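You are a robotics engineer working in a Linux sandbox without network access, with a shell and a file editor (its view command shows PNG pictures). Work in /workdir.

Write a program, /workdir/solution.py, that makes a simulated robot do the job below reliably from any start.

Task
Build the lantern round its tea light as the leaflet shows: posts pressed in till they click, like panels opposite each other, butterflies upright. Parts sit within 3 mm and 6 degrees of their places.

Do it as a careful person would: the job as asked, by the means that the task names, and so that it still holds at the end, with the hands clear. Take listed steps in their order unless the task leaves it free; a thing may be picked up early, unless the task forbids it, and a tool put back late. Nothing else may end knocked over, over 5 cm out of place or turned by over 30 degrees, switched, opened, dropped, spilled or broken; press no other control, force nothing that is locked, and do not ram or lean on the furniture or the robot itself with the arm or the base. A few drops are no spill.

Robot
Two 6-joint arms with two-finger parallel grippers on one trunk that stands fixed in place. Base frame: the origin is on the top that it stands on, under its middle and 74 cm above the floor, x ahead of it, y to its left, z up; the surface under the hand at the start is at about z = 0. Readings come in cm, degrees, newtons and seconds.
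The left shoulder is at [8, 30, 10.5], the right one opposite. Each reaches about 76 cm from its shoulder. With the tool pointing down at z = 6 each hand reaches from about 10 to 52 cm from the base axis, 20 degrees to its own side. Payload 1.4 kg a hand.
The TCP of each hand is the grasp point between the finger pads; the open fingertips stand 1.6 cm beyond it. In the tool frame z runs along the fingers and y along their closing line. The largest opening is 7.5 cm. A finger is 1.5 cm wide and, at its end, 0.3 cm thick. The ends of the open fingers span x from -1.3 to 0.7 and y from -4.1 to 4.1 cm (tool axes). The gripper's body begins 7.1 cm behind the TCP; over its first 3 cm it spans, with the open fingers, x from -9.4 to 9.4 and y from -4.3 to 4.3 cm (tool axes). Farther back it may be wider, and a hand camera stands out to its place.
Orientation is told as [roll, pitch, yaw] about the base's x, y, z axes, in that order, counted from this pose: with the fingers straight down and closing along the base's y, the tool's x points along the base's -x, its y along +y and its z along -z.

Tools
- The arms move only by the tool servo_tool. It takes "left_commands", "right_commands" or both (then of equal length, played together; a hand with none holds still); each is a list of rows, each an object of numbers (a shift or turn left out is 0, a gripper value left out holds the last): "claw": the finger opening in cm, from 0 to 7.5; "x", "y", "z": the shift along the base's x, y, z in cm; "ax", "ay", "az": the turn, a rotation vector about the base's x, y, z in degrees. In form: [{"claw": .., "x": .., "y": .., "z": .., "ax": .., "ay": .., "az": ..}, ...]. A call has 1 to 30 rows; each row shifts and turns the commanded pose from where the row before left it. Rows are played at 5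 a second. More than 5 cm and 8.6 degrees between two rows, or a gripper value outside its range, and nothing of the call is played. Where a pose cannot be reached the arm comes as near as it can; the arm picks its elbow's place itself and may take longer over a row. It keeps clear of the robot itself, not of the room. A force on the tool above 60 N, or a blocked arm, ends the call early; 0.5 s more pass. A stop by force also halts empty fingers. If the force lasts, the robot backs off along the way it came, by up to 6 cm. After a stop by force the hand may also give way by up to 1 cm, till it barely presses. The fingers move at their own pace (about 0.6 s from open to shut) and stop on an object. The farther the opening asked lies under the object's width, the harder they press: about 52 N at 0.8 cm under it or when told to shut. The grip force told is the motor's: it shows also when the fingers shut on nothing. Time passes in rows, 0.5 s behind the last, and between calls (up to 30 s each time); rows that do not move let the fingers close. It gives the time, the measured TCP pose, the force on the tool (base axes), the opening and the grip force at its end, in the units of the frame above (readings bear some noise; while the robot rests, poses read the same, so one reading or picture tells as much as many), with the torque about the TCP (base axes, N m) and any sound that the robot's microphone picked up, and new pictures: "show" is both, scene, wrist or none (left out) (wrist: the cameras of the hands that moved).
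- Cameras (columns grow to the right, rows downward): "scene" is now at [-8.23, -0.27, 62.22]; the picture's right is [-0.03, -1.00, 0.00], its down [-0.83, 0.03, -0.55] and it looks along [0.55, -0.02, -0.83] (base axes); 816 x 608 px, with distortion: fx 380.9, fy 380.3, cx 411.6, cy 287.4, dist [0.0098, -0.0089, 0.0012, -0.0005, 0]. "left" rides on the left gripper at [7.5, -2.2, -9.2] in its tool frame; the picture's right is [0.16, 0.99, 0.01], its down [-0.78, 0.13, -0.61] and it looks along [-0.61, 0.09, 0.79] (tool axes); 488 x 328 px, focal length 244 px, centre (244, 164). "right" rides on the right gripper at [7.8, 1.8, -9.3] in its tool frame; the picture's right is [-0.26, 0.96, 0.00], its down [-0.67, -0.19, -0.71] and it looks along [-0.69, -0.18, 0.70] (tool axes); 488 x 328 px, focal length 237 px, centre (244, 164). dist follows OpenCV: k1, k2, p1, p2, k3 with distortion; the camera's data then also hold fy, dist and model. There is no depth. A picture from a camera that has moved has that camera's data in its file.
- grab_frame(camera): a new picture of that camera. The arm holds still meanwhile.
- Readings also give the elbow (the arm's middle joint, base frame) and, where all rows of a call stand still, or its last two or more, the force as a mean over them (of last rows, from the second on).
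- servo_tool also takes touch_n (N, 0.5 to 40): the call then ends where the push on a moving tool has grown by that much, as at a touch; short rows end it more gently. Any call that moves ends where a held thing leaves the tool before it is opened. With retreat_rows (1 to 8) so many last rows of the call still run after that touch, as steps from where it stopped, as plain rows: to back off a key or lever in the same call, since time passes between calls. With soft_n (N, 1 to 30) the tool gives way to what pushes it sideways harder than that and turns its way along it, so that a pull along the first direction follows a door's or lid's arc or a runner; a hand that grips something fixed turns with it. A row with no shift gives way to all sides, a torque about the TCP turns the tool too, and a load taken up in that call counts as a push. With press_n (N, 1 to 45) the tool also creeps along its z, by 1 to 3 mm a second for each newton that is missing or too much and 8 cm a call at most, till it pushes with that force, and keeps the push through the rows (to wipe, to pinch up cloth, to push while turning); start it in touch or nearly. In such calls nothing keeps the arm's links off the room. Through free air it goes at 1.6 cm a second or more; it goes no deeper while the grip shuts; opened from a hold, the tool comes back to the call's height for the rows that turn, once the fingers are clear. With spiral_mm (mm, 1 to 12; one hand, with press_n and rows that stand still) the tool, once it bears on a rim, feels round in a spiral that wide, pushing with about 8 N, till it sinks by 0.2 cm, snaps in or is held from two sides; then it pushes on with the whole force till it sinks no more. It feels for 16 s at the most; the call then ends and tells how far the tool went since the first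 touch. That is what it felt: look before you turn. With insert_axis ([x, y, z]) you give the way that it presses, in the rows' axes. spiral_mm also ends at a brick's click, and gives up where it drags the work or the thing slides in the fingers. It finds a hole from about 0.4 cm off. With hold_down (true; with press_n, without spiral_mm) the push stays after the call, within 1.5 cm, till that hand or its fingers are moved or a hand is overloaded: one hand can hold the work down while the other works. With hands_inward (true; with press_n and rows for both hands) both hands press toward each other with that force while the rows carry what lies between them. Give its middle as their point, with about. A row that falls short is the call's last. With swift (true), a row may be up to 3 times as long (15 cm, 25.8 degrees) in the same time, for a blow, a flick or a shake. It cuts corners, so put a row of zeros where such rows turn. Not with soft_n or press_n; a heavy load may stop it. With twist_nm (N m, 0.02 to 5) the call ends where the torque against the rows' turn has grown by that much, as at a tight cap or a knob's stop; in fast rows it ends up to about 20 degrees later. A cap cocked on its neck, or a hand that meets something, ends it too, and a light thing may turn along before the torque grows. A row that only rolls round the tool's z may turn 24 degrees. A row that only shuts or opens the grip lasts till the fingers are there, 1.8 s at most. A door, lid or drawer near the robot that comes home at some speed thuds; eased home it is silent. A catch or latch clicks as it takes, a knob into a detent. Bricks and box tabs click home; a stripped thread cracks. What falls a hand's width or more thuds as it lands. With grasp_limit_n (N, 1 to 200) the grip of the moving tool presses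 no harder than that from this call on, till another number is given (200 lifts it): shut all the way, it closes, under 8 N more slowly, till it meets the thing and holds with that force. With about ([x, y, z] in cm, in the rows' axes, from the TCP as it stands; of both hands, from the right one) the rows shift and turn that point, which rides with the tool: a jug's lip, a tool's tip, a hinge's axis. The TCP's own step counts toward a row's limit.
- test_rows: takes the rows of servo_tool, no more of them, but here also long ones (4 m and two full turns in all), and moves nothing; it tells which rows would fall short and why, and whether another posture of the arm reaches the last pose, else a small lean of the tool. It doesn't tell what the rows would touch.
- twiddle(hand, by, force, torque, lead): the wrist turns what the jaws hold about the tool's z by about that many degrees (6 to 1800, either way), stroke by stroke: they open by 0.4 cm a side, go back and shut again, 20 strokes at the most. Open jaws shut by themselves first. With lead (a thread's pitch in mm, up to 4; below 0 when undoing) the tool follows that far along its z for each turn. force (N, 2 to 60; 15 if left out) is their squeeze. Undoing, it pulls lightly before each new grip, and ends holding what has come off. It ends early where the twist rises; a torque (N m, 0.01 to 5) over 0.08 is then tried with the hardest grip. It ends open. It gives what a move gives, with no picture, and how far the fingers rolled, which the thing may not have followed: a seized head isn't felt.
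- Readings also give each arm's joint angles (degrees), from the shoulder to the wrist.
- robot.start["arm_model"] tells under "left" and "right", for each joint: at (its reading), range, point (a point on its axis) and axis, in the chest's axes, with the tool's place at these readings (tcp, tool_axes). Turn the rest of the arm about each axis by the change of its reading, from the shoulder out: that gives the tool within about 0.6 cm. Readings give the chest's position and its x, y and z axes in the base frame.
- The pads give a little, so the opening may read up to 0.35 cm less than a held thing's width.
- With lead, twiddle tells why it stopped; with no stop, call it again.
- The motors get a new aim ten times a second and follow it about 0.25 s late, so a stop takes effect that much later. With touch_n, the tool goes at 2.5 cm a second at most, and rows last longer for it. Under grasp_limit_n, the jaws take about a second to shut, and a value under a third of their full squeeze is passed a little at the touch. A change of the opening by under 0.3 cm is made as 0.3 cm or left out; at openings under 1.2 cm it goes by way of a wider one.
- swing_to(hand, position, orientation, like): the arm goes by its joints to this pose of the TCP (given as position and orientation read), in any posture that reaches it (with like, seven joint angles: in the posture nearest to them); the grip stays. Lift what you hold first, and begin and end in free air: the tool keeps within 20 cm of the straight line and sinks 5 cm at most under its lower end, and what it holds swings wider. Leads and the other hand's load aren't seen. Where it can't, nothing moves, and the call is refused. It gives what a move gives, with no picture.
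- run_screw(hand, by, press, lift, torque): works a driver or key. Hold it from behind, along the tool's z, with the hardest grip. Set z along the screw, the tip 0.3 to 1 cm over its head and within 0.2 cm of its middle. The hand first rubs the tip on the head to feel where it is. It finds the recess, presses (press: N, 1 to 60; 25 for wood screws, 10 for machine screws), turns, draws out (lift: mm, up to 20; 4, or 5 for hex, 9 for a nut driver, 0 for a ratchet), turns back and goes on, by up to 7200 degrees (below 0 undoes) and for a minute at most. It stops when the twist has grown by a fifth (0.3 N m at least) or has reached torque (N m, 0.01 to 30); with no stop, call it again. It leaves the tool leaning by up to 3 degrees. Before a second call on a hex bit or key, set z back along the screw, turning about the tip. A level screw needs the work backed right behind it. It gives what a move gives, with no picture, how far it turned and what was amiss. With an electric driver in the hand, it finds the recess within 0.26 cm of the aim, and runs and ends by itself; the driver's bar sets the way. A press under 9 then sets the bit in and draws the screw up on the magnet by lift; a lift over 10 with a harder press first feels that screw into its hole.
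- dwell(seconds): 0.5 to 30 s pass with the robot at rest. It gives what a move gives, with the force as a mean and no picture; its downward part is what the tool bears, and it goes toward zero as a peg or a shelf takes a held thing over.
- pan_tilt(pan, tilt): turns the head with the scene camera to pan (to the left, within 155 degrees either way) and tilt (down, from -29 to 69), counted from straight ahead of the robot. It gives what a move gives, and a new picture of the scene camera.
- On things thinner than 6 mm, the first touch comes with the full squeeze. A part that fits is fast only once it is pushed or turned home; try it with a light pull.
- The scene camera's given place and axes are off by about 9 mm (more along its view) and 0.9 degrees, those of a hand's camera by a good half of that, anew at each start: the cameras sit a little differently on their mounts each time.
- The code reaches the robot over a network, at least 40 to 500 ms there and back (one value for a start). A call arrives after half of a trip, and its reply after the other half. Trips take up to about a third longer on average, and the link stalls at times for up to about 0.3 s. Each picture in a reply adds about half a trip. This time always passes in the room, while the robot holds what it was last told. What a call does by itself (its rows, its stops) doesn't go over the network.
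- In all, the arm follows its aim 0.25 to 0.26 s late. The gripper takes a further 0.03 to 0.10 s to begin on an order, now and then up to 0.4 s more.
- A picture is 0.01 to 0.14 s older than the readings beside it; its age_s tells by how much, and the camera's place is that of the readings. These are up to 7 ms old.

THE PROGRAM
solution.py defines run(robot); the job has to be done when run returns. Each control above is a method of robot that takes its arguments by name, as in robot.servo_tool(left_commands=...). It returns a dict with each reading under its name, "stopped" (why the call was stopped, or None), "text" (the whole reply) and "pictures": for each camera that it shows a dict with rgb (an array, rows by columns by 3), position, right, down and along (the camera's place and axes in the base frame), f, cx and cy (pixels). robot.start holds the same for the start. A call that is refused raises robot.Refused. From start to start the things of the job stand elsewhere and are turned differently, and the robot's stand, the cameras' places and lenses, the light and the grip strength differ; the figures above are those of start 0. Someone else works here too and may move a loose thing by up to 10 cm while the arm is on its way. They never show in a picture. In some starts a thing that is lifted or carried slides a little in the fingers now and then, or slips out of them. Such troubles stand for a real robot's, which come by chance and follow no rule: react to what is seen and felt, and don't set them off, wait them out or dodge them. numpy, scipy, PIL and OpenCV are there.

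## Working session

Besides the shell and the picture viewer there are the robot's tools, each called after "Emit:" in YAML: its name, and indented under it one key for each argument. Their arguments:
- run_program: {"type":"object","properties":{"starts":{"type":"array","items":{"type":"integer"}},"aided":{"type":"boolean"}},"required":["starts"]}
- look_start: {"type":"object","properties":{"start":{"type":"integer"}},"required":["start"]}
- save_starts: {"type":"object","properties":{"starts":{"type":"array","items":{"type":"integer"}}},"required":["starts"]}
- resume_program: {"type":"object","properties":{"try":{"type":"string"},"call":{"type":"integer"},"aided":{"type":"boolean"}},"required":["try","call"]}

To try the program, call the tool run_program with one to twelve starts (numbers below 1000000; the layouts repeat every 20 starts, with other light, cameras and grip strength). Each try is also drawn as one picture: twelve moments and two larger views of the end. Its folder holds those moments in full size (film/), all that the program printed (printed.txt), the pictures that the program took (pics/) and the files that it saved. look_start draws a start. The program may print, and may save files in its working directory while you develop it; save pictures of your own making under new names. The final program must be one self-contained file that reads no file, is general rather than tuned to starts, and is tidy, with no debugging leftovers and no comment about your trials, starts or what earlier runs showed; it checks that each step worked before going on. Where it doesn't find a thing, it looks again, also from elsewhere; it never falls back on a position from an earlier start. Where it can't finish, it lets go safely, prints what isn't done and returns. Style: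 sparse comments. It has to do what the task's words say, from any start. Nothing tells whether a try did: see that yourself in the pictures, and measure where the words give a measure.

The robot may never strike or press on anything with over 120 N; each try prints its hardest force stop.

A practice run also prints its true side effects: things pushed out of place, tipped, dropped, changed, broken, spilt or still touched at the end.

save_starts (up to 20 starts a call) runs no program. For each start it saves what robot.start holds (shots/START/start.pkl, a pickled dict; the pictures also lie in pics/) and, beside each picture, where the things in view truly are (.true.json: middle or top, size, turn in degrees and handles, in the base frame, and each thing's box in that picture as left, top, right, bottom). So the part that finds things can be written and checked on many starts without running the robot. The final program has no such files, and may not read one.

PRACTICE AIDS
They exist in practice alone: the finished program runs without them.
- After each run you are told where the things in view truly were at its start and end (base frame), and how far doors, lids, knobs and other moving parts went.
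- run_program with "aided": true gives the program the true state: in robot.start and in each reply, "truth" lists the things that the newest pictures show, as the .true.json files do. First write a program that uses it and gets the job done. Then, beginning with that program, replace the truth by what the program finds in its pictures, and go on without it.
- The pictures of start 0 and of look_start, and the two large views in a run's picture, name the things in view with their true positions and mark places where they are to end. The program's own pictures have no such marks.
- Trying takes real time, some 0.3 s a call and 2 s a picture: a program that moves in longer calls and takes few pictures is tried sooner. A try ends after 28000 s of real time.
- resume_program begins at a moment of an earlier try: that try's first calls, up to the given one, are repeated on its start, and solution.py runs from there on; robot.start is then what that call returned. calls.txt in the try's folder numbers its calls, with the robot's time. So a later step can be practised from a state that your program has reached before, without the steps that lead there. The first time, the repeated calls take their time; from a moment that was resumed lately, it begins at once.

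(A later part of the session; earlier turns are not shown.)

```bash
cd /workdir; cat src/job.py
```

```text
# ---------------------------------------------------------------- knowing the bench

MIDDLE = np.array([28.0, 0, 0])
TABLE = (shift([25, 0, -5]), np.array([100, 100, 5]))
TOUCH = (1.2, 1.8, 2.3, 2.3)


def first(option):
    return option[0]


def poised(grip):
    return shift(Z * (2.5 - grip[2, 3])) @ grip


class Bench:
    """Where the things are, and the ways to look at them."""

    def __init__(self, robot):
        self.robot, self.busy, self.held, self.hold = robot, None, None, np.eye(4)
        self.things = []
        view = View(robot.grab_frame(camera="scene")["pictures"]["scene"])
        for pan, tilt in ((0, 56), (12, 62), (-12, 50), (0, 66)):
            grid = Grid(view)
            self.mat = upright([0, 0, 0], grid.heading())
            found = grid.locate(inv(self.mat) @ view.T)
            if found:
                break
            view = View(robot.pan_tilt(pan=pan, tilt=tilt)["pictures"]["scene"])
        else:
            raise Failed("the cutting mat is not to be seen")
        self.head = self.mat @ found[0]
        self.arms = [Arm(robot, hand, self.mat) for hand in SIDE]

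    def overview(self):
        view = View(self.robot.grab_frame(camera="scene")["pictures"]["scene"])
        view.T = self.head
        trace_view(None, view)
        return view

    def boxes(self, but=None, margin=0.0):
        things = [thing for whole in self.things if whole is not but for thing in (whole, *whole.parts)]
        return [box for thing in things if thing is not but for box in thing.boxes(margin)]

    def obstacles(self, arm, but=None, later=False):
        """What the arm has to keep clear of, now or later, once the other one is parked."""
        other = self.other(arm)
        return [*self.boxes(but), *other.boxes(other.parked if later or other is self.busy else None), *arm.mast, TABLE]

    def standing(self, margin):
        return [box for whole in self.things for part in whole.parts for box in part.boxes(margin)]

    def forget(self, part):
        for group in (self.things, self.rack.parts, self.lantern.parts):
            if part in group:
                group.remove(part)

    @property
    def free_arms(self):
        return [self.busy] if self.held else [arm for arm in self.arms if not arm.offers]

    def other(self, arm):
        return self.arms[arm is self.arms[0]]

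    def park(self, arm):
        if norm(gap(arm.parking, arm.tool)[:3]) > 3 and not arm.offers:
            arm.travel(arm.parking, self.obstacles(arm))

    def engage(self, arm):
        """Clears the other arm out of the way, and calibrates this one on first use."""
        if arm is not self.busy:
            self.park(self.other(arm))
            self.busy = arm
        for turn in (0, 55, -55, 20, -25, 40, -40, 0):
            if arm.model.fixes >= 4:
                return
            arm.travel(self.vantage(arm, apply(self.lantern.T, Z * BASE_TOP), 27, turn, 15, 5), self.obstacles(arm))
            if not arm.look(self.landmark).located:
                self.find_lantern()
        raise Failed(f"the {arm.hand} camera does not find the base")

    def landmark(self, view):
        """By how many grid cells a view has to be shifted to agree with the base's known place."""
        start = self.lantern.scan([view], 7, [0])[0][1]
        fit = self.lantern.fit([view], start)
        off = (self.lantern.T[:3, 3] - fit.T[:3, 3]) @ self.mat[:3, :3]
        trace("landmark", off, fit.share, fit.count)
        if fit.share < 0.6 or norm(wrap(off, PITCH)) > 0.4:
            return None
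        self.close_ups.append(view)
        return self.mat[:3, :3] @ (off - wrap(off, PITCH))

    def vantage(self, arm, point, distance, turn=0, lean=5, room=2.5):
        """A pose from which the hand's camera looks down on the point, past what the hand holds; or None."""
        mount, boxes = arm.model.mount, self.obstacles(arm)
        rays = [mount[:3, :3] @ arm.lens.bearings([arm.lens.w * share, arm.lens.h / 3.8])
                for share in (self.held.windows if self.held else (0.5,))]
        if not rays:
            rays, lean = [unit(apply(self.hold, self.held.cue) - mount[:3, 3])], np.degrees(np.arcsin(self.hold[2, 0]))
        ways = [(abs(a) / 25 + abs(b) / 10 + abs(c) / 3, a, b, c) for a in (0, 25, -25, 50, -50, 80, -80, 110, -110)
                for b in (0, 10, -10, 20, -20, 30, -30, -42) for c in (0, 3, -3, 7, 12)]
        best = (1.0, None)
        for (_, a, b, c), ray in product(sorted(ways), rays):
            T = tool_pose(point, arm.bearing(point) + turn + a, lean + b)
            T = T @ shift(-mount[:3, 3] - ray * (distance + c))
            q = arm.model.joints(T)
            if joint_room(q) > 3 and abs(q[0]) < 115:
                best = max(best, (arm.room(q, boxes), T), key=first)
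                if best[0] > room:
                    break
        return best[1]

    def close_up(self, point, distance, turn=0, arm=None):
        favoured = arm or self.arms[int(point[1] < 0)]
        for arm in sorted(self.free_arms, key=lambda arm: arm is not favoured):
            if self.vantage(arm, point, distance, turn) is not None:
                self.engage(arm)
                arm.travel(self.vantage(arm, point, distance, turn), self.obstacles(arm))
                return arm.look()
        raise Failed("no hand camera can get a view")

    def outlooks(self):
        """Views of the whole bench, from ever more places."""
        yield self.overview()
        for arm in self.arms:
            self.park(arm)
        yield self.overview()
        if not self.held and any(arm.model.fixes >= 4 for arm in self.arms):
            spots = MIDDLE + [[-8, -22, 0], [7, -24, 0], [-8, 0, 0], [10, -4, 0], [-6, 20, 0], [8, 16, 0]]
            for spot in (self.lantern.T[:3, 3], *spots):
                if self.in_sight(spot):
                    yield self.close_up(spot, 30)

    def in_sight(self, point):
        return any(self.vantage(arm, point, 27) is not None for arm in self.free_arms)

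    def candidates(self, thing, view, z, least):
        """The likeliest places of the thing; only what was dropped may lie on or against another thing."""
        leaflets = [other for other in self.things if isinstance(other, Leaflet)]
        others = self.boxes(thing)
        if isinstance(thing, Part) and thing.origin is not None:
            view.cover(self.standing(0.15) + [box for leaflet in leaflets for box in leaflet.boxes()])
            others, least = [], 0.9 * least
        found = thing.scan([view], 38, count=12, T=upright(MIDDLE + Z * z, heading(thing.T)))
        found = [(score, T) for score, T in found if clearance(T[None, :3, 3] * [1, 1, 0.4], others)[0] > 1.5
                 and all(apply(inv(leaflet.T), T[:3, 3])[0] < 0 for leaflet in leaflets)]
        trace("candidates", thing.name, [(round(float(s), 2), *T[:2, 3].round().tolist()) for s, T in found[:4]])
        return [T for score, T in found[:4] if score > least]

    def find_lantern(self):
        for view in self.outlooks():
            for T in self.candidates(self.lantern, view, 0, 0.3):
                fit = self.lantern.fit([view], T, scaling=1e-5 if self.close_ups else 0.04)
                trace("lantern", fit.share, fit.count, fit.k)
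                if fit.share > 0.72:
                    self.lantern.move(fit.T)
                    self.lantern.k = fit.k
                    return
        raise Failed("the base is not to be found")

    def find_rack(self):
        for view in self.outlooks():
            for T in self.candidates(self.rack, view, 0, 0.42):
                self.rack.move(T)
                return view
        raise Failed("the rack is not to be found")

    def find_loose(self, part):
        """Finds a part that may be anywhere, and makes sure of it from close by."""
        for view in self.outlooks():
            for part.T in self.candidates(part, view, (part.height + 1) * part.k, part.likely)[:2]:
                self.forget(part)
                self.things.append(part)
                for turn in (30, -30) * self.in_sight(part.T[:3, 3]):
                    part.sighting = self.close_up(part.T[:3, 3] - Z * part.height / 2, 23, turn)
                    if part.spot(part.sighting, 3, self.standing(0.05)):
                        return
                self.forget(part)
        raise Failed(f"the {part.name} is not to be found")

    def survey(self):
        self.lantern, self.close_ups = Lantern(np.eye(4)), []
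        leaflet = Leaflet(shift(MIDDLE + X * 17))
        score, leaflet.T = leaflet.scan([self.overview()], 24)[0]
        self.things = [leaflet] * bool(score > 0.42)
        self.find_lantern()
        self.things.append(self.lantern)
        k = self.lantern.k
        self.rack, self.tea_light, self.roof = Rack(np.eye(4), k), TeaLight(np.eye(4), k), Roof(np.eye(4), k)
        self.rack.stock(self.find_rack())
        self.things.append(self.rack)
        for self.roof.T in self.candidates(self.roof, self.overview(), (self.roof.height + 1) * k, Roof.likely)[:1]:
            self.things.append(self.roof)
        self.engage(self.arms[1])
        k = self.lantern.fit(self.close_ups[-3:], scaling=0.02).k
        trace("scale", self.lantern.k, k, [part.name for part in self.rack.parts])
        for thing in (self.lantern, self.rack, self.tea_light, self.roof, *self.rack.parts):
            thing.T[2, 3] *= k / thing.k
            thing.k = k

    def track(self, view, hiding=(), least=0.0):
        """Follows the lantern's small shifts, if over the least; tells whether the view shows it about there."""
        lantern = self.lantern
        start = upright(lantern.T[:3, 3] * [1, 1, 0], heading(lantern.T))
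        spread = (0.3, 0.3, 0.002 if view.located else 0.1, 0.01, 0.01, 1.5)
        fit = lantern.fit([view], start, [*self.boxes(lantern, 0.1), *hiding], spread, (5, 3, 2, 1.5, 1.5))
        if fit.share < 0.6:
            start = lantern.scan([view], 2, range(-8, 9, 2), T=start)[0][1]
            other = lantern.fit([view], start, [*self.boxes(lantern, 0.1), *hiding], spread)
            fit = max(fit, other, key=lambda f: f.share)
        off = gap(fit.T, lantern.T)
        trace("track", view.located, fit.share, fit.count, off[[0, 1, 2, 5]])
        if fit.share < 0.5 or fit.count < 20:
            return False
        if norm(off * [1, 1, 0, 0, 0, 0.1]) >= least:
            lantern.move(fit.T)
        return True

    def in_the_way(self, tool, margin=0.15):
        return self.held.boxes(margin, tool @ self.hold) if self.held else []


# ---------------------------------------------------------------- building


class Builder(Bench):
    def strain(self, arm, poses, boxes, openings):
        """How awkward these poses are for the arm."""
        joints = [arm.model.joints(T) for T in poses]
        free = min(map(joint_room, joints))
        room = min(arm.room(q, boxes, openings, False) for q in joints) if free > 2.5 else 0
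        stretch = norm(poses[0][:2, 3] - [6, 30 * arm.side]) / 40
        return np.inf if room < 0.15 else 0.06 * max(0, 9 - free) ** 2 + 10 * max(0, 0.9 - room) ** 2 + stretch ** 2

    def facing(self, arm, part, grip, seat):
        """The best of the seat's like turns, with its cost."""
        boxes, rise = self.obstacles(arm, part, later=True), max(2.5 - grip[2, 3], part.rise + 1.5)
        ways = []
        for turn, early in product(part.alike, part.glides):
            T = self.lantern.T @ seat @ turn @ grip
            cost = self.strain(arm, [shift(Z * early) @ T, shift(Z * rise) @ T], boxes, (part.width, part.opening))
            if cost < np.inf and isinstance(part, Post):
                cost += 2 * arm.hampered(T, (inv(grip) @ part.foot)[:3, 3])
            ways.append((cost + early + (early > 0), seat @ turn))
        return min(ways, key=first)

    def taking(self, arm, part, grip, boxes):
        """The best of the part's like turns to take it by, with its cost."""
        return min(((self.strain(arm, [part.T @ turn @ grip, part.T @ turn @ poised(grip)], boxes, [part.opening]), turn)
                    for turn in part.alike), key=first)

    def plan(self, part, seat, arms=None, extra=()):
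        """The cost, arm, turn of the part's frame and grip that leave the most room."""
        best = (np.inf,)
        for arm in arms or self.free_arms:
            boxes = [*self.obstacles(arm, part), *extra]
            for effort, grip in sorted(part.grips(), key=first):
                effort += 0.7 * (arm is not self.busy)
                corners = apply(inv(grip), part.outline())
                if effort > best[0] or corners[:, 2].min() < -6.2 or not arm.frames(apply(inv(grip), part.cue), 22):
                    continue
                cost, turn = self.taking(arm, part, grip, boxes)
                if effort + cost < best[0]:
                    best = min(best, (effort + cost + self.facing(arm, part, grip, seat)[0], arm, turn, grip), key=first)
        return best

    def choose(self, parts, seat):
        for _ in range(2):
            plan, part = min(((self.plan(part, seat), part) for part in parts), key=lambda p: p[0][0])
            if len(plan) == 1:
                raise Failed(f"no arm can bring the {part.name} to its place")
            _, arm, turn, grip = plan
            ready = arm.model.fixes >= 4
            self.engage(arm)
            if ready:
                break
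        trace("PLAN", part.name, plan[0], arm.hand, grip[:3, 3], np.degrees(np.arcsin(grip[0, 2])))
        part.T = part.T @ turn
        return arm, part, grip

    def approach(self, arm, part, grip):
        """Sets the open fingers round the part, once the hand's camera has seen it there; tells whether they got there."""
        arm.claw = part.opening
        for _ in range(3):
            arm.travel(part.T @ poised(grip), self.obstacles(arm))
            if not part.confirm(arm.look(), self.boxes(part, 0.05)):
                raise Failed(f"the {part.name} is no longer where it was")
            miss = gap(part.T @ poised(grip), arm.tool)
            if norm(miss[:2]) < 0.8 and norm(miss[3:]) < 5:
                break
        arm.trim(part.T @ poised(grip), Z, (0.12, 0.12, 0.3, 1, 1, 1))
        arm.line(part.T @ grip, 0.3)
        arm.look()
        arm.trim(part.T @ grip, Z, (0.06, 0.06, 0.12, 0.6, 0.6, 0.8))
        trace("at", gap(part.T @ grip, arm.tool))
        if norm(gap(part.T @ grip, arm.tool)[:3]) > 0.5:
            return False
        if isinstance(part, Lying):
            arm.nod(TOUCH)
        return True

    def take(self, arm, part, grip):
        if self.approach(arm, part, grip):
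            arm.grip(0, part.squeeze)
        if abs(arm.opening - part.width * part.k) > 0.4:
            self.let_go(arm, part)
            raise Failed(f"the fingers did not close on the {part.name}")
        hold = inv(arm.tool) @ part.T
        across, upward = Y * np.sign(hold[1, 1]), unit(hold[:3, 2] * [1, 0, 1])
        self.hold = self.grasp = pose(np.array([np.cross(across, upward), across, upward]).T, hold[:3, 3] * [1, 0, 1])
< truncated lines 311-435 >
...height) @ T)
            trace("lower", height, left(), arm.force)
            if left() > max(height, -0.2) + 0.6:
                return False
        return True

    def click(self, arm, point, travel):
        """Pushes ever harder till the fingers slip or the part is heard to snap in; tells whether it was."""
        q, level = arm.reach(shift(-Z * travel) @ arm.tool), apply(arm.tool, point)[2] - travel
        for force in range(6, 55, 6):
            if arm.clicked or apply(arm.tool, point)[2] < level - 0.4 - 0.02 * force or not arm.bear(q, point, force):
                break
        arm.relax()
        return arm.clicked

    def push_down(self, part, seat):
        """Presses a standing part home with the shut fingertips; tells whether it clicked."""
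        top, tip, ways = part.T[:3, 3], np.array([0.45, 0, 1.6]), []
        for arm, turn, lean in product(self.arms, (0, 40, -40), (4, 10, 18, 26, 34)):
            T = upright(top + Z * 0.3, arm.bearing(top) + turn) @ pinch([0, 0, 0], lean, tip)
            cost = self.strain(arm, [T, shift(Z * 1.5) @ T], self.obstacles(arm, part), [0])
            if cost < np.inf:
                ways.append((cost + 3 * arm.hampered(T, tip) + lean / 15 + abs(turn) / 80 + (arm is not self.busy), arm, T))
        if not ways:
            return False
        _, arm, T = min(ways, key=first)
        self.engage(arm)
        arm.grip(0)
        arm.travel(shift(Z * 1.2) @ T, self.obstacles(arm))
        for _ in range(2):
            arm.look()
            arm.trim(T, tip, (0.05, 0.05, 0.12, 2, 2, 3))
        arm.heard = ""
        arm.nod(TOUCH)
        self.click(arm, tip, apply(arm.tool, tip)[2] - seat[2, 3])
        arm.line(shift(Z * 1.5) @ T)
        return arm.clicked

    def seated(self, arm, part, seat):
        """Measures the part against its place, from up to three sides."""
        views, needed = [], 1 + isinstance(part, TeaLight)
        model = part.held() if isinstance(part, TeaLight) else part
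        for turn in (None, 40, -40, 0):
            views.append(arm.look() if turn is None else self.close_up(part.T[:3, 3] - Z * 2, 24, turn, arm))
            self.track(views[-1])
            place = self.lantern.T @ seat
            fit = model.fit(views[-needed:], place, self.boxes(part, 0.05), part.play)
            off = gap(inv(place) @ fit.T, np.eye(4))
            off[2] = max(off[2], 0)
            trace("SEATED", part.name, turn, fit.share, fit.count, off)
            if len(views) >= needed and part.convinces(fit, views[-1]) and norm(off[:3]) < 0.28 and norm(off[3:]) < 5:
                return True
        return False

    def stations(self, giver, lying, grip):
        """Poses in which the giver can hold the part out in free air, the easiest for both arms first."""
        taker, part, ways = self.other(giver), lying.part, []
        for x, y, z, yaw, slope in product((18, 26, 34), range(-20, 21, 8), (9, 13, 17), range(0, 360, 20), (90, 70, 50)):
            T = pose(rot(Z * yaw) @ rot(-Y * slope), [x, y, z])
            free = joint_room(giver.model.joints(T @ grip))
            if free > 7:
                grips = [T @ lying.standing @ turn @ poised(pinch(-Z, 15)) for turn in part.alike]
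                free = min(free, 18, max(joint_room(taker.model.joints(G)) for G in grips))
                if free > 5:
                    ways.append((abs(y) / 8 - free - slope / 10, T))
        boxes = self.obstacles(giver, lying, later=True)
        for _, T in sorted(ways, key=first):
            if min(giver.room(giver.reach(T @ grip), boxes, [lying.opening], False),
                   clearance(apply(T, lying.outline()), boxes).min()) > 2:
                yield T

    def plan_offer(self, lying, seat):
        """The arm, turn and grip that pick a lying part up, and its pose for the hand-over, if there is one."""
        part, picks = lying.part, []
        for giver, turn, (effort, grip) in product(self.arms, lying.alike, lying.grips()):
            poses = [lying.T @ turn @ shift(Z * z) @ grip for z in (0, lying.lift)]
            cost = self.strain(giver, poses, self.obstacles(giver, lying)[:-1], [lying.opening])
            if cost < np.inf:
                picks.append((effort + cost, giver, turn, grip))
        if not picks:
            raise Failed(f"the {lying.name} lies where it cannot be picked up")
        tried, best = [], (np.inf, *min(picks, key=first)[1:], None)
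        for cost, giver, turn, grip in sorted(picks, key=first):
            tried.append((giver, grip[1, 1] > 0))
            if tried.count(tried[-1]) in (1, 3, 6) and cost + 4 < best[0]:
                for station in islice(self.stations(giver, lying, grip), 0, 18, 3):
                    part.T = station @ lying.standing
                    giving = giver.boxes(giver.reach(station @ grip), lying.width)
                    taking = self.plan(part, seat, [self.other(giver)], giving)[0]
                    best = min(best, (cost + taking, giver, turn, grip, station), key=first)
        return best[1:]

    def retrieve(self, part, seat):
        """Finds a part that has fallen over; unless it leans steeply, one hand holds it out for the other."""
        lying = part.lying = part.lying or part.fallen()
        for arm in self.arms:
            if arm.model.fixes < 4:
                self.engage(arm)
        self.find_loose(lying)
        for turn in (-35, 35):
            view = self.close_up(lying.T[:3, 3], 23, turn)
            if lying.confirm(view, self.standing(0.05)):
                lying.sighting = view
        part.T, part.spread, part.sighting = lying.T @ lying.standing, (0.5, 0.5, 0.2, 4, 4, 4), None
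        self.forget(lying)
        if self.plan(part, seat)[0] < np.inf:
            self.things.append(part)
            return
        self.things.append(lying)
        giver, turn, grip, station = self.plan_offer(lying, seat)
        lying.T = lying.T @ turn
        self.engage(giver)
        self.take(giver, lying, grip)
        if station is None:
            self.set_down(giver, lying)
            raise Failed(f"the {lying.name} could not be handed over as it lay")
        trace("OFFER", giver.hand, round(grip[1, 1]), round(np.degrees(np.arcsin(grip[0, 2]))), station[:3, 3], round(np.degrees(np.arcsin(station[2, 0]))))
        giver.travel(station @ inv(self.hold), self.obstacles(giver))
        part.T = giver.tool @ self.hold @ lying.standing
        self.things.append(part)
        self.held, giver.offers = None, lying
        for turn in (0, 40, -40):
            view = self.close_up(part.T[:3, 3], 18, turn)
            if part.spot(view, 2, self.standing(0.05)):
                part.sighting = view
                return
        raise Failed(f"the {part.name} is not to be seen in the other hand")

    def release(self, giver):
        giver.grip(giver.offers.opening)
        giver.offers, giver.load = None, np.zeros((0, 3))
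        if joint_room(giver.model.joints(giver.tool @ shift(-Z * 3))) > 1:
            giver.line(giver.tool @ shift(-Z * 3))
        giver.travel(giver.parking, self.obstacles(giver) + self.busy.boxes())

    def source(self, parts):
        """Those of the parts that a close look finds in the rack or the lantern, as they stand now."""
        parts = [part for part in parts if part in self.rack.parts + self.lantern.parts]
        for turn in (0, 0, 40, -40) * bool(parts):
            middle = np.mean([part.T[:3, 3] for part in parts], 0)
            view = self.close_up(middle, 21, turn, None if turn else self.busy)
            found = [part for part in parts if part.spot(view, part.span, self.boxes(part, 0.05))]
            if found:
                return found
            if parts[0].origin is None:
                self.find_rack()
        return []

    def fetch(self, parts, seat):
        found = self.source(parts)
        if not found:
            self.forget(parts[0])
            if isinstance(parts[0], (Post, Panel)):
                self.retrieve(parts[0], seat)
            else:
                self.find_loose(parts[0])
        self.take(*self.choose(found or parts[:1], seat))

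    def put(self, arm, part, seat):
        """Brings the held part home and lets go; gives the seat, turned as the part is."""
        self.inspect(arm, part)
        seat = self.facing(arm, part, inv(self.hold), seat)[1]
        self.enter(arm, part, seat)
        if isinstance(part, Post):
            part.clicked = self.click(arm, (self.hold @ part.foot)[:3, 3], (arm.tool @ self.hold)[2, 3] - seat[2, 3])
        self.placed, part.T = part, self.lantern.T @ seat
        self.lantern.parts.append(part)
        self.let_go(arm, part)
        return seat

    def finish(self, arm, part, seat):
        """Makes sure that the part is home; one that lies amiss is left to be taken again."""
        seated = self.seated(arm, part, seat)
        if isinstance(part, Post):
            if seated and not part.clicked:
                part.clicked = self.push_down(part, seat)
                if not part.clicked:
                    raise Failed("the post did not click")
            seated = part.clicked
        if not seated:
            self.placed = None
            raise Failed(f"the {part.name} is not in its place")

    def back_off(self, seat=None):
        """Notes where a part that has slipped out is likeliest to be, and brings the hands back to a plain state."""
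        arm, part = self.busy, self.held
        arm.relax()
        if part and arm.opening < 0.3 * part.width:
            self.held, arm.load = None, np.zeros((0, 3))
            if isinstance(part, Lying):
                self.things.append(part)
            elif seat is not None and norm((arm.tool @ self.hold - self.lantern.T @ seat)[:2, 3]) < 4:
                self.placed, part.T = part, self.lantern.T @ seat
                self.lantern.parts.append(part)
            elif isinstance(part, (Post, Panel)):
                part.T = part.origin
                self.rack.parts.append(part)
        for _ in range(6):
            above = shift(Z * 2) @ arm.tool
            if arm.room(arm.q, [*self.boxes(), TABLE]) > 1.2 or joint_room(arm.model.joints(above)) < 1:
                break
            arm.line(above)
        for giver in self.arms:
            if giver.offers:
                self.engage(giver)
                self.forget(giver.offers.part)
                self.held, giver.offers = giver.offers, None
                return self.back_off()
        if isinstance(self.held, Lying):
            self.set_down(arm, self.held)

    def build_in(self, parts, seat):
        """Builds one of the parts in, and takes the work up again where something goes wrong."""
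        self.placed = None
        for attempt in range(9):
            try:
                if attempt:
                    self.back_off(seat)
                if self.held and attempt % 4 == 3:
                    self.set_down(self.busy, self.held, self.held.origin)
                if not self.held and not self.placed:
                    fresh = [part for part in parts if part.origin is None]
                    stray = [part for part in parts if part.origin is not None]
                    self.fetch(fresh or stray if attempt % 3 == 2 else stray[-1:] or fresh, seat)
                if self.held:
                    seat = self.put(self.busy, self.held, seat)
                return self.finish(self.busy, self.placed, seat)
            except (Failed, self.robot.Refused) as trouble:
                trace("TROUBLE", trouble)
                reason = str(trouble)
        raise Failed(reason)

    def panel_steps(self):
        """Gives each panel its side, like ones opposite, as suits the arms best."""
        panels = sorted(self.rack.parts, key=lambda part: part.colour != "teal")
        sides = [upright([0, 0, 0], yaw) @ shift(np.array([0, SOCKET, BASE_TOP + Panel.height]) * self.lantern.k)
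                 for yaw in (0, 90, 180, 270)]
        costs = np.array([[min(99, self.plan(panel, side)[0]) for side in sides] for panel in panels])
        orders = [np.array([a, a + 2, a + b, a + b + 2]) % 4 for a in range(4) for b in (1, 3)]
        order = min(orders, key=lambda order: np.sum(costs[range(4), order] ** 2))
        return [([panel], sides[k]) for panel, k in zip(panels, order)]

    def steps(self):
        k = self.lantern.k
        yield [self.tea_light], shift(Z * (BASE_TOP + TeaLight.height) * k)
        sockets = [shift((corner * SOCKET + Z * POST_TOP) * k) for corner in CORNERS]
        posts = [part for part in self.rack.parts if isinstance(part, Post)]
        for socket in sorted(sockets, key=lambda T: -norm((self.lantern.T @ T)[:2, 3] - [0, 20])):
            yield [post for post in posts if post not in self.lantern.parts], socket
        yield from self.panel_steps()
        yield [self.roof], shift(Z * (POST_TOP - Roof.rise + Roof.height) * k)

    def build(self, to_do):
        self.survey()
        for parts, seat in self.steps():
            self.build_in(parts, seat)
            to_do.remove(parts[0].name)
            trace("DONE", parts[0].name, self.busy.reply["t"])

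    def set_down(self, arm, part, *places):
        """Sets the held part down at one of the places, or else on a free spot."""
        grip, boxes = inv(self.hold), self.obstacles(arm)[:-1]
        spots = [MIDDLE + [x, y * arm.side, part.height + 0.1] for y in range(-6, 36, 6) for x in (-12, -6, 2, 10)]
        free = [upright(spot, arm.bearing(spot) + turn) for spot in spots for turn in (0, 80, -80)
                if clearance(spot[None] * [1, 1, 0], boxes)[0] > 7]
        for part.T in (*places, *free):
            if self.strain(arm, [part.T @ grip, shift(Z * part.lift) @ part.T @ grip], boxes, [part.opening]) < np.inf:
                break
        arm.travel(shift(Z * part.lift) @ part.T @ grip, self.obstacles(arm))
        for height in (0.7, 0.5):
            arm.look()
            arm.trim(shift(Z * part.lift * height) @ part.T @ grip, (self.hold @ part.foot)[:3, 3], part.leeway)
        arm.line(part.T @ grip, 0.3)
        (self.rack.parts if isinstance(part, (Post, Panel)) else self.things).append(part)
        self.let_go(arm, part)

    def leave(self):
        if self.busy:
            self.back_off()
            if self.held:
                self.set_down(self.busy, self.held, self.held.origin)
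            self.park(self.busy)


def run(robot):
    to_do = ["tea light"] + ["post"] * 4 + ["teal panel"] * 2 + ["purple panel"] * 2 + ["roof"]
    builder = None
    try:
        builder = Builder(robot)
        builder.build(to_do)
    except (Failed, robot.Refused) as trouble:
        print(f"Stopped: {trouble}. Not built in: {', '.join(to_do)}.")
    try:
        if builder:
            builder.leave()
    except (Failed, robot.Refused) as trouble:
        print(f"The hands are not cleared away: {trouble}.")
    if not to_do:
        print("The lantern is built.")
```

```bash
cd /workdir; sed -n 305,440p src/job.py
```

```text
        if abs(arm.opening - part.width * part.k) > 0.4:
            self.let_go(arm, part)
            raise Failed(f"the fingers did not close on the {part.name}")
        hold = inv(arm.tool) @ part.T
        across, upward = Y * np.sign(hold[1, 1]), unit(hold[:3, 2] * [1, 0, 1])
        self.hold = self.grasp = pose(np.array([np.cross(across, upward), across, upward]).T, hold[:3, 3] * [1, 0, 1])
        self.held, self.slid, arm.heard, arm.load = part, 0.0, "", apply(self.hold, part.outline())
        if self.other(arm).offers:
            self.release(self.other(arm))
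        else:
            part.origin = part.T
        self.forget(part)
        if part.origin is part.T and not arm.line(shift(Z * part.lift) @ arm.tool):
            raise Failed(f"the {part.name} did not come up")

    def let_go(self, arm, part):
        arm.relax()
        arm.grip(part.opening)
        self.held, arm.load = None, np.zeros((0, 3))
        arm.line(shift(part.T[:3, 2] * max(1.5, 2.5 - (inv(part.T) @ arm.tool)[2, 3])) @ arm.tool)

    def hang(self, arm, T):
        self.held.T, self.hold = T, inv(arm.tool) @ T
        arm.load = apply(self.hold, self.held.outline())
        slid = (inv(self.grasp) @ self.hold)[2, 3]
        if abs(slid - self.slid) > 0.2:
            self.slid = slid

    def gauge(self, arm, part, view, afar=False):
        """Measures how the part sits between the fingers; tells whether that is known now."""
        part.T = view.tool @ self.grasp @ shift(Z * self.slid)
        if isinstance(part, Post):
            slide = min(part.held().slide(view), -self.slid)
            trace("slide", slide)
            if abs(slide) > (0.15 if afar else 0.27):
                self.hang(arm, part.T @ shift(Z * slide))
            # Near the base the post mirrors it, and its tip does not stand out.
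            if not afar:
                return abs(slide) <= 0.27
        fit = part.held().in_hand(view, self.boxes(margin=0.05))
        trace("gauge", fit.share, fit.count, gap(inv(view.tool @ self.hold) @ fit.T, np.eye(4)))
        if fit.share < 0.55 or fit.count < 10:
            return False
        self.hang(arm, fit.T)
        return True

    def inspect(self, arm, part):
        """Looks from well above at the lantern, and at the held part against it."""
        for turn in (0, 0, 30, -30):
            view = self.close_up(apply(self.lantern.T, Z * 2.9), part.afar, turn, arm)
            if not self.track(view, self.in_the_way(view.tool)):
                self.find_lantern()
            elif self.gauge(arm, part, view, afar=True):
                return
        raise Failed(f"the {part.name} is not to be seen in the fingers")

    def watch(self, arm, part):
        """Looks where the lantern is; tells whether it is known how the part sits in the fingers."""
        view = arm.look()
        if arm.opening < 0.3 * part.width:
            raise Failed(f"the {part.name} has slipped out")
        if not (self.track(view, self.in_the_way(view.tool))
                or self.track(self.overview(), self.in_the_way(view.tool, 0.3) + arm.boxes(), 0.17)):
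            raise Failed("the lantern is no longer where it was")
        return self.gauge(arm, part, view)

    def hover(self, arm, part, target):
        """Brings the part's foot to the target, given in the lantern's frame; false if the part's hold is in doubt."""
        def goal(height=0.0):
            return shift(Z * height) @ self.lantern.T @ target @ inv(self.hold @ part.foot)

        if norm(gap(goal(0.5), arm.tool)[:3]) > 1.5:
            arm.travel(goal(1.5), self.obstacles(arm))
            if not self.watch(arm, part):
                return False
        for _ in range(5):
            foot = self.hold @ part.foot
            miss = gap(goal() @ foot, arm.tool @ foot)
            if (np.abs(miss) < 1.5 * np.array(part.leeway)).all():
                break
            if norm(miss[:3]) > 0.5 or norm(miss[3:]) > 2 or miss[2] > 0.2:
                arm.line(goal(0.25))
            arm.trim(goal(), foot[:3, 3], part.leeway)
            if not self.watch(arm, part):
                return False
        return norm(gap(goal() @ foot, arm.tool @ foot)[:2]) < 0.2

    def enter(self, arm, part, seat):
        """Dips the part into the mouth of its seat, feeling round where it does not go in at once."""
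        mouth = shift(Z * part.rise * part.k) @ seat @ part.foot
        bias, misses, sure = np.zeros(3), 0, True

        def depth():
            return (self.lantern.T @ mouth - arm.tool @ self.hold @ part.foot)[2, 3]

        for _ in range(14):
            if not sure:
                self.inspect(arm, part)
            rate = arm.rates((self.hold @ part.foot)[:3, 3])[:3, 1]
            feel = rot(Z * 137.5 * misses)[0] * 0.05 * np.sqrt(max(0, misses - 1))
            sure = self.hover(arm, part, shift((0.25 * rate / rate[2] + bias + feel) @ self.lantern.T[:3, :3]) @ mouth)
            trace("HOVER", sure, 10 * gap(inv(self.lantern.T @ mouth) @ arm.tool @ self.hold @ part.foot, np.eye(4)))
            if sure:
                for extra in (1.3, 1.8):
                    if depth() < part.bite + 0.05:
                        angle = (part.dip - depth()) / -rate[2] + extra
                        arm.nod([*np.linspace(1.2, angle, 4), angle, angle])
                sure = self.watch(arm, part)
                trace("DIP", part.name, misses, 10 * gap(inv(self.lantern.T @ mouth) @ arm.tool @ self.hold @ part.foot, np.eye(4)), arm.force)
                if depth() > part.bite and (isinstance(part, Post) or self.lower(arm, part, seat)):
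                    return
                if isinstance(part, Post) and abs(depth()) < 0.4:
                    # Touch tells what the picture cannot: how far along the line of sight the peg is.
                    ray = (arm.tool @ (self.hold @ part.foot - arm.model.mount))[:3, 3]
                    bias = -depth() * ray / ray[2]
                misses += 1
                sure = sure and misses % 3 > 0
            arm.relax()
            arm.line(shift(Z * max(0.3, depth() + 0.6)) @ arm.tool)
        raise Failed(f"the {part.name} does not go in")

    def lower(self, arm, part, seat):
        """Slides the part down in stages, as far as the hand has room; tells whether it went freely."""
        def left():
            return (arm.tool @ self.hold - self.lantern.T @ seat)[2, 3]

        T, boxes, openings = self.lantern.T @ seat @ inv(self.hold), self.obstacles(arm), (part.width, part.opening)
        early = next((z for z in part.glides if arm.room(arm.reach(shift(Z * z) @ T), boxes, openings, False) > 0.2),
                     part.glides[-1])
        for height in np.linspace(left(), early or -0.35, int(abs(left() - early) / 1.6) + 2)[1:]:
            arm.line(shift(Z * height) @ T)
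            trace("lower", height, left(), arm.force)
            if left() > max(height, -0.2) + 0.6:
                return False
        return True
```

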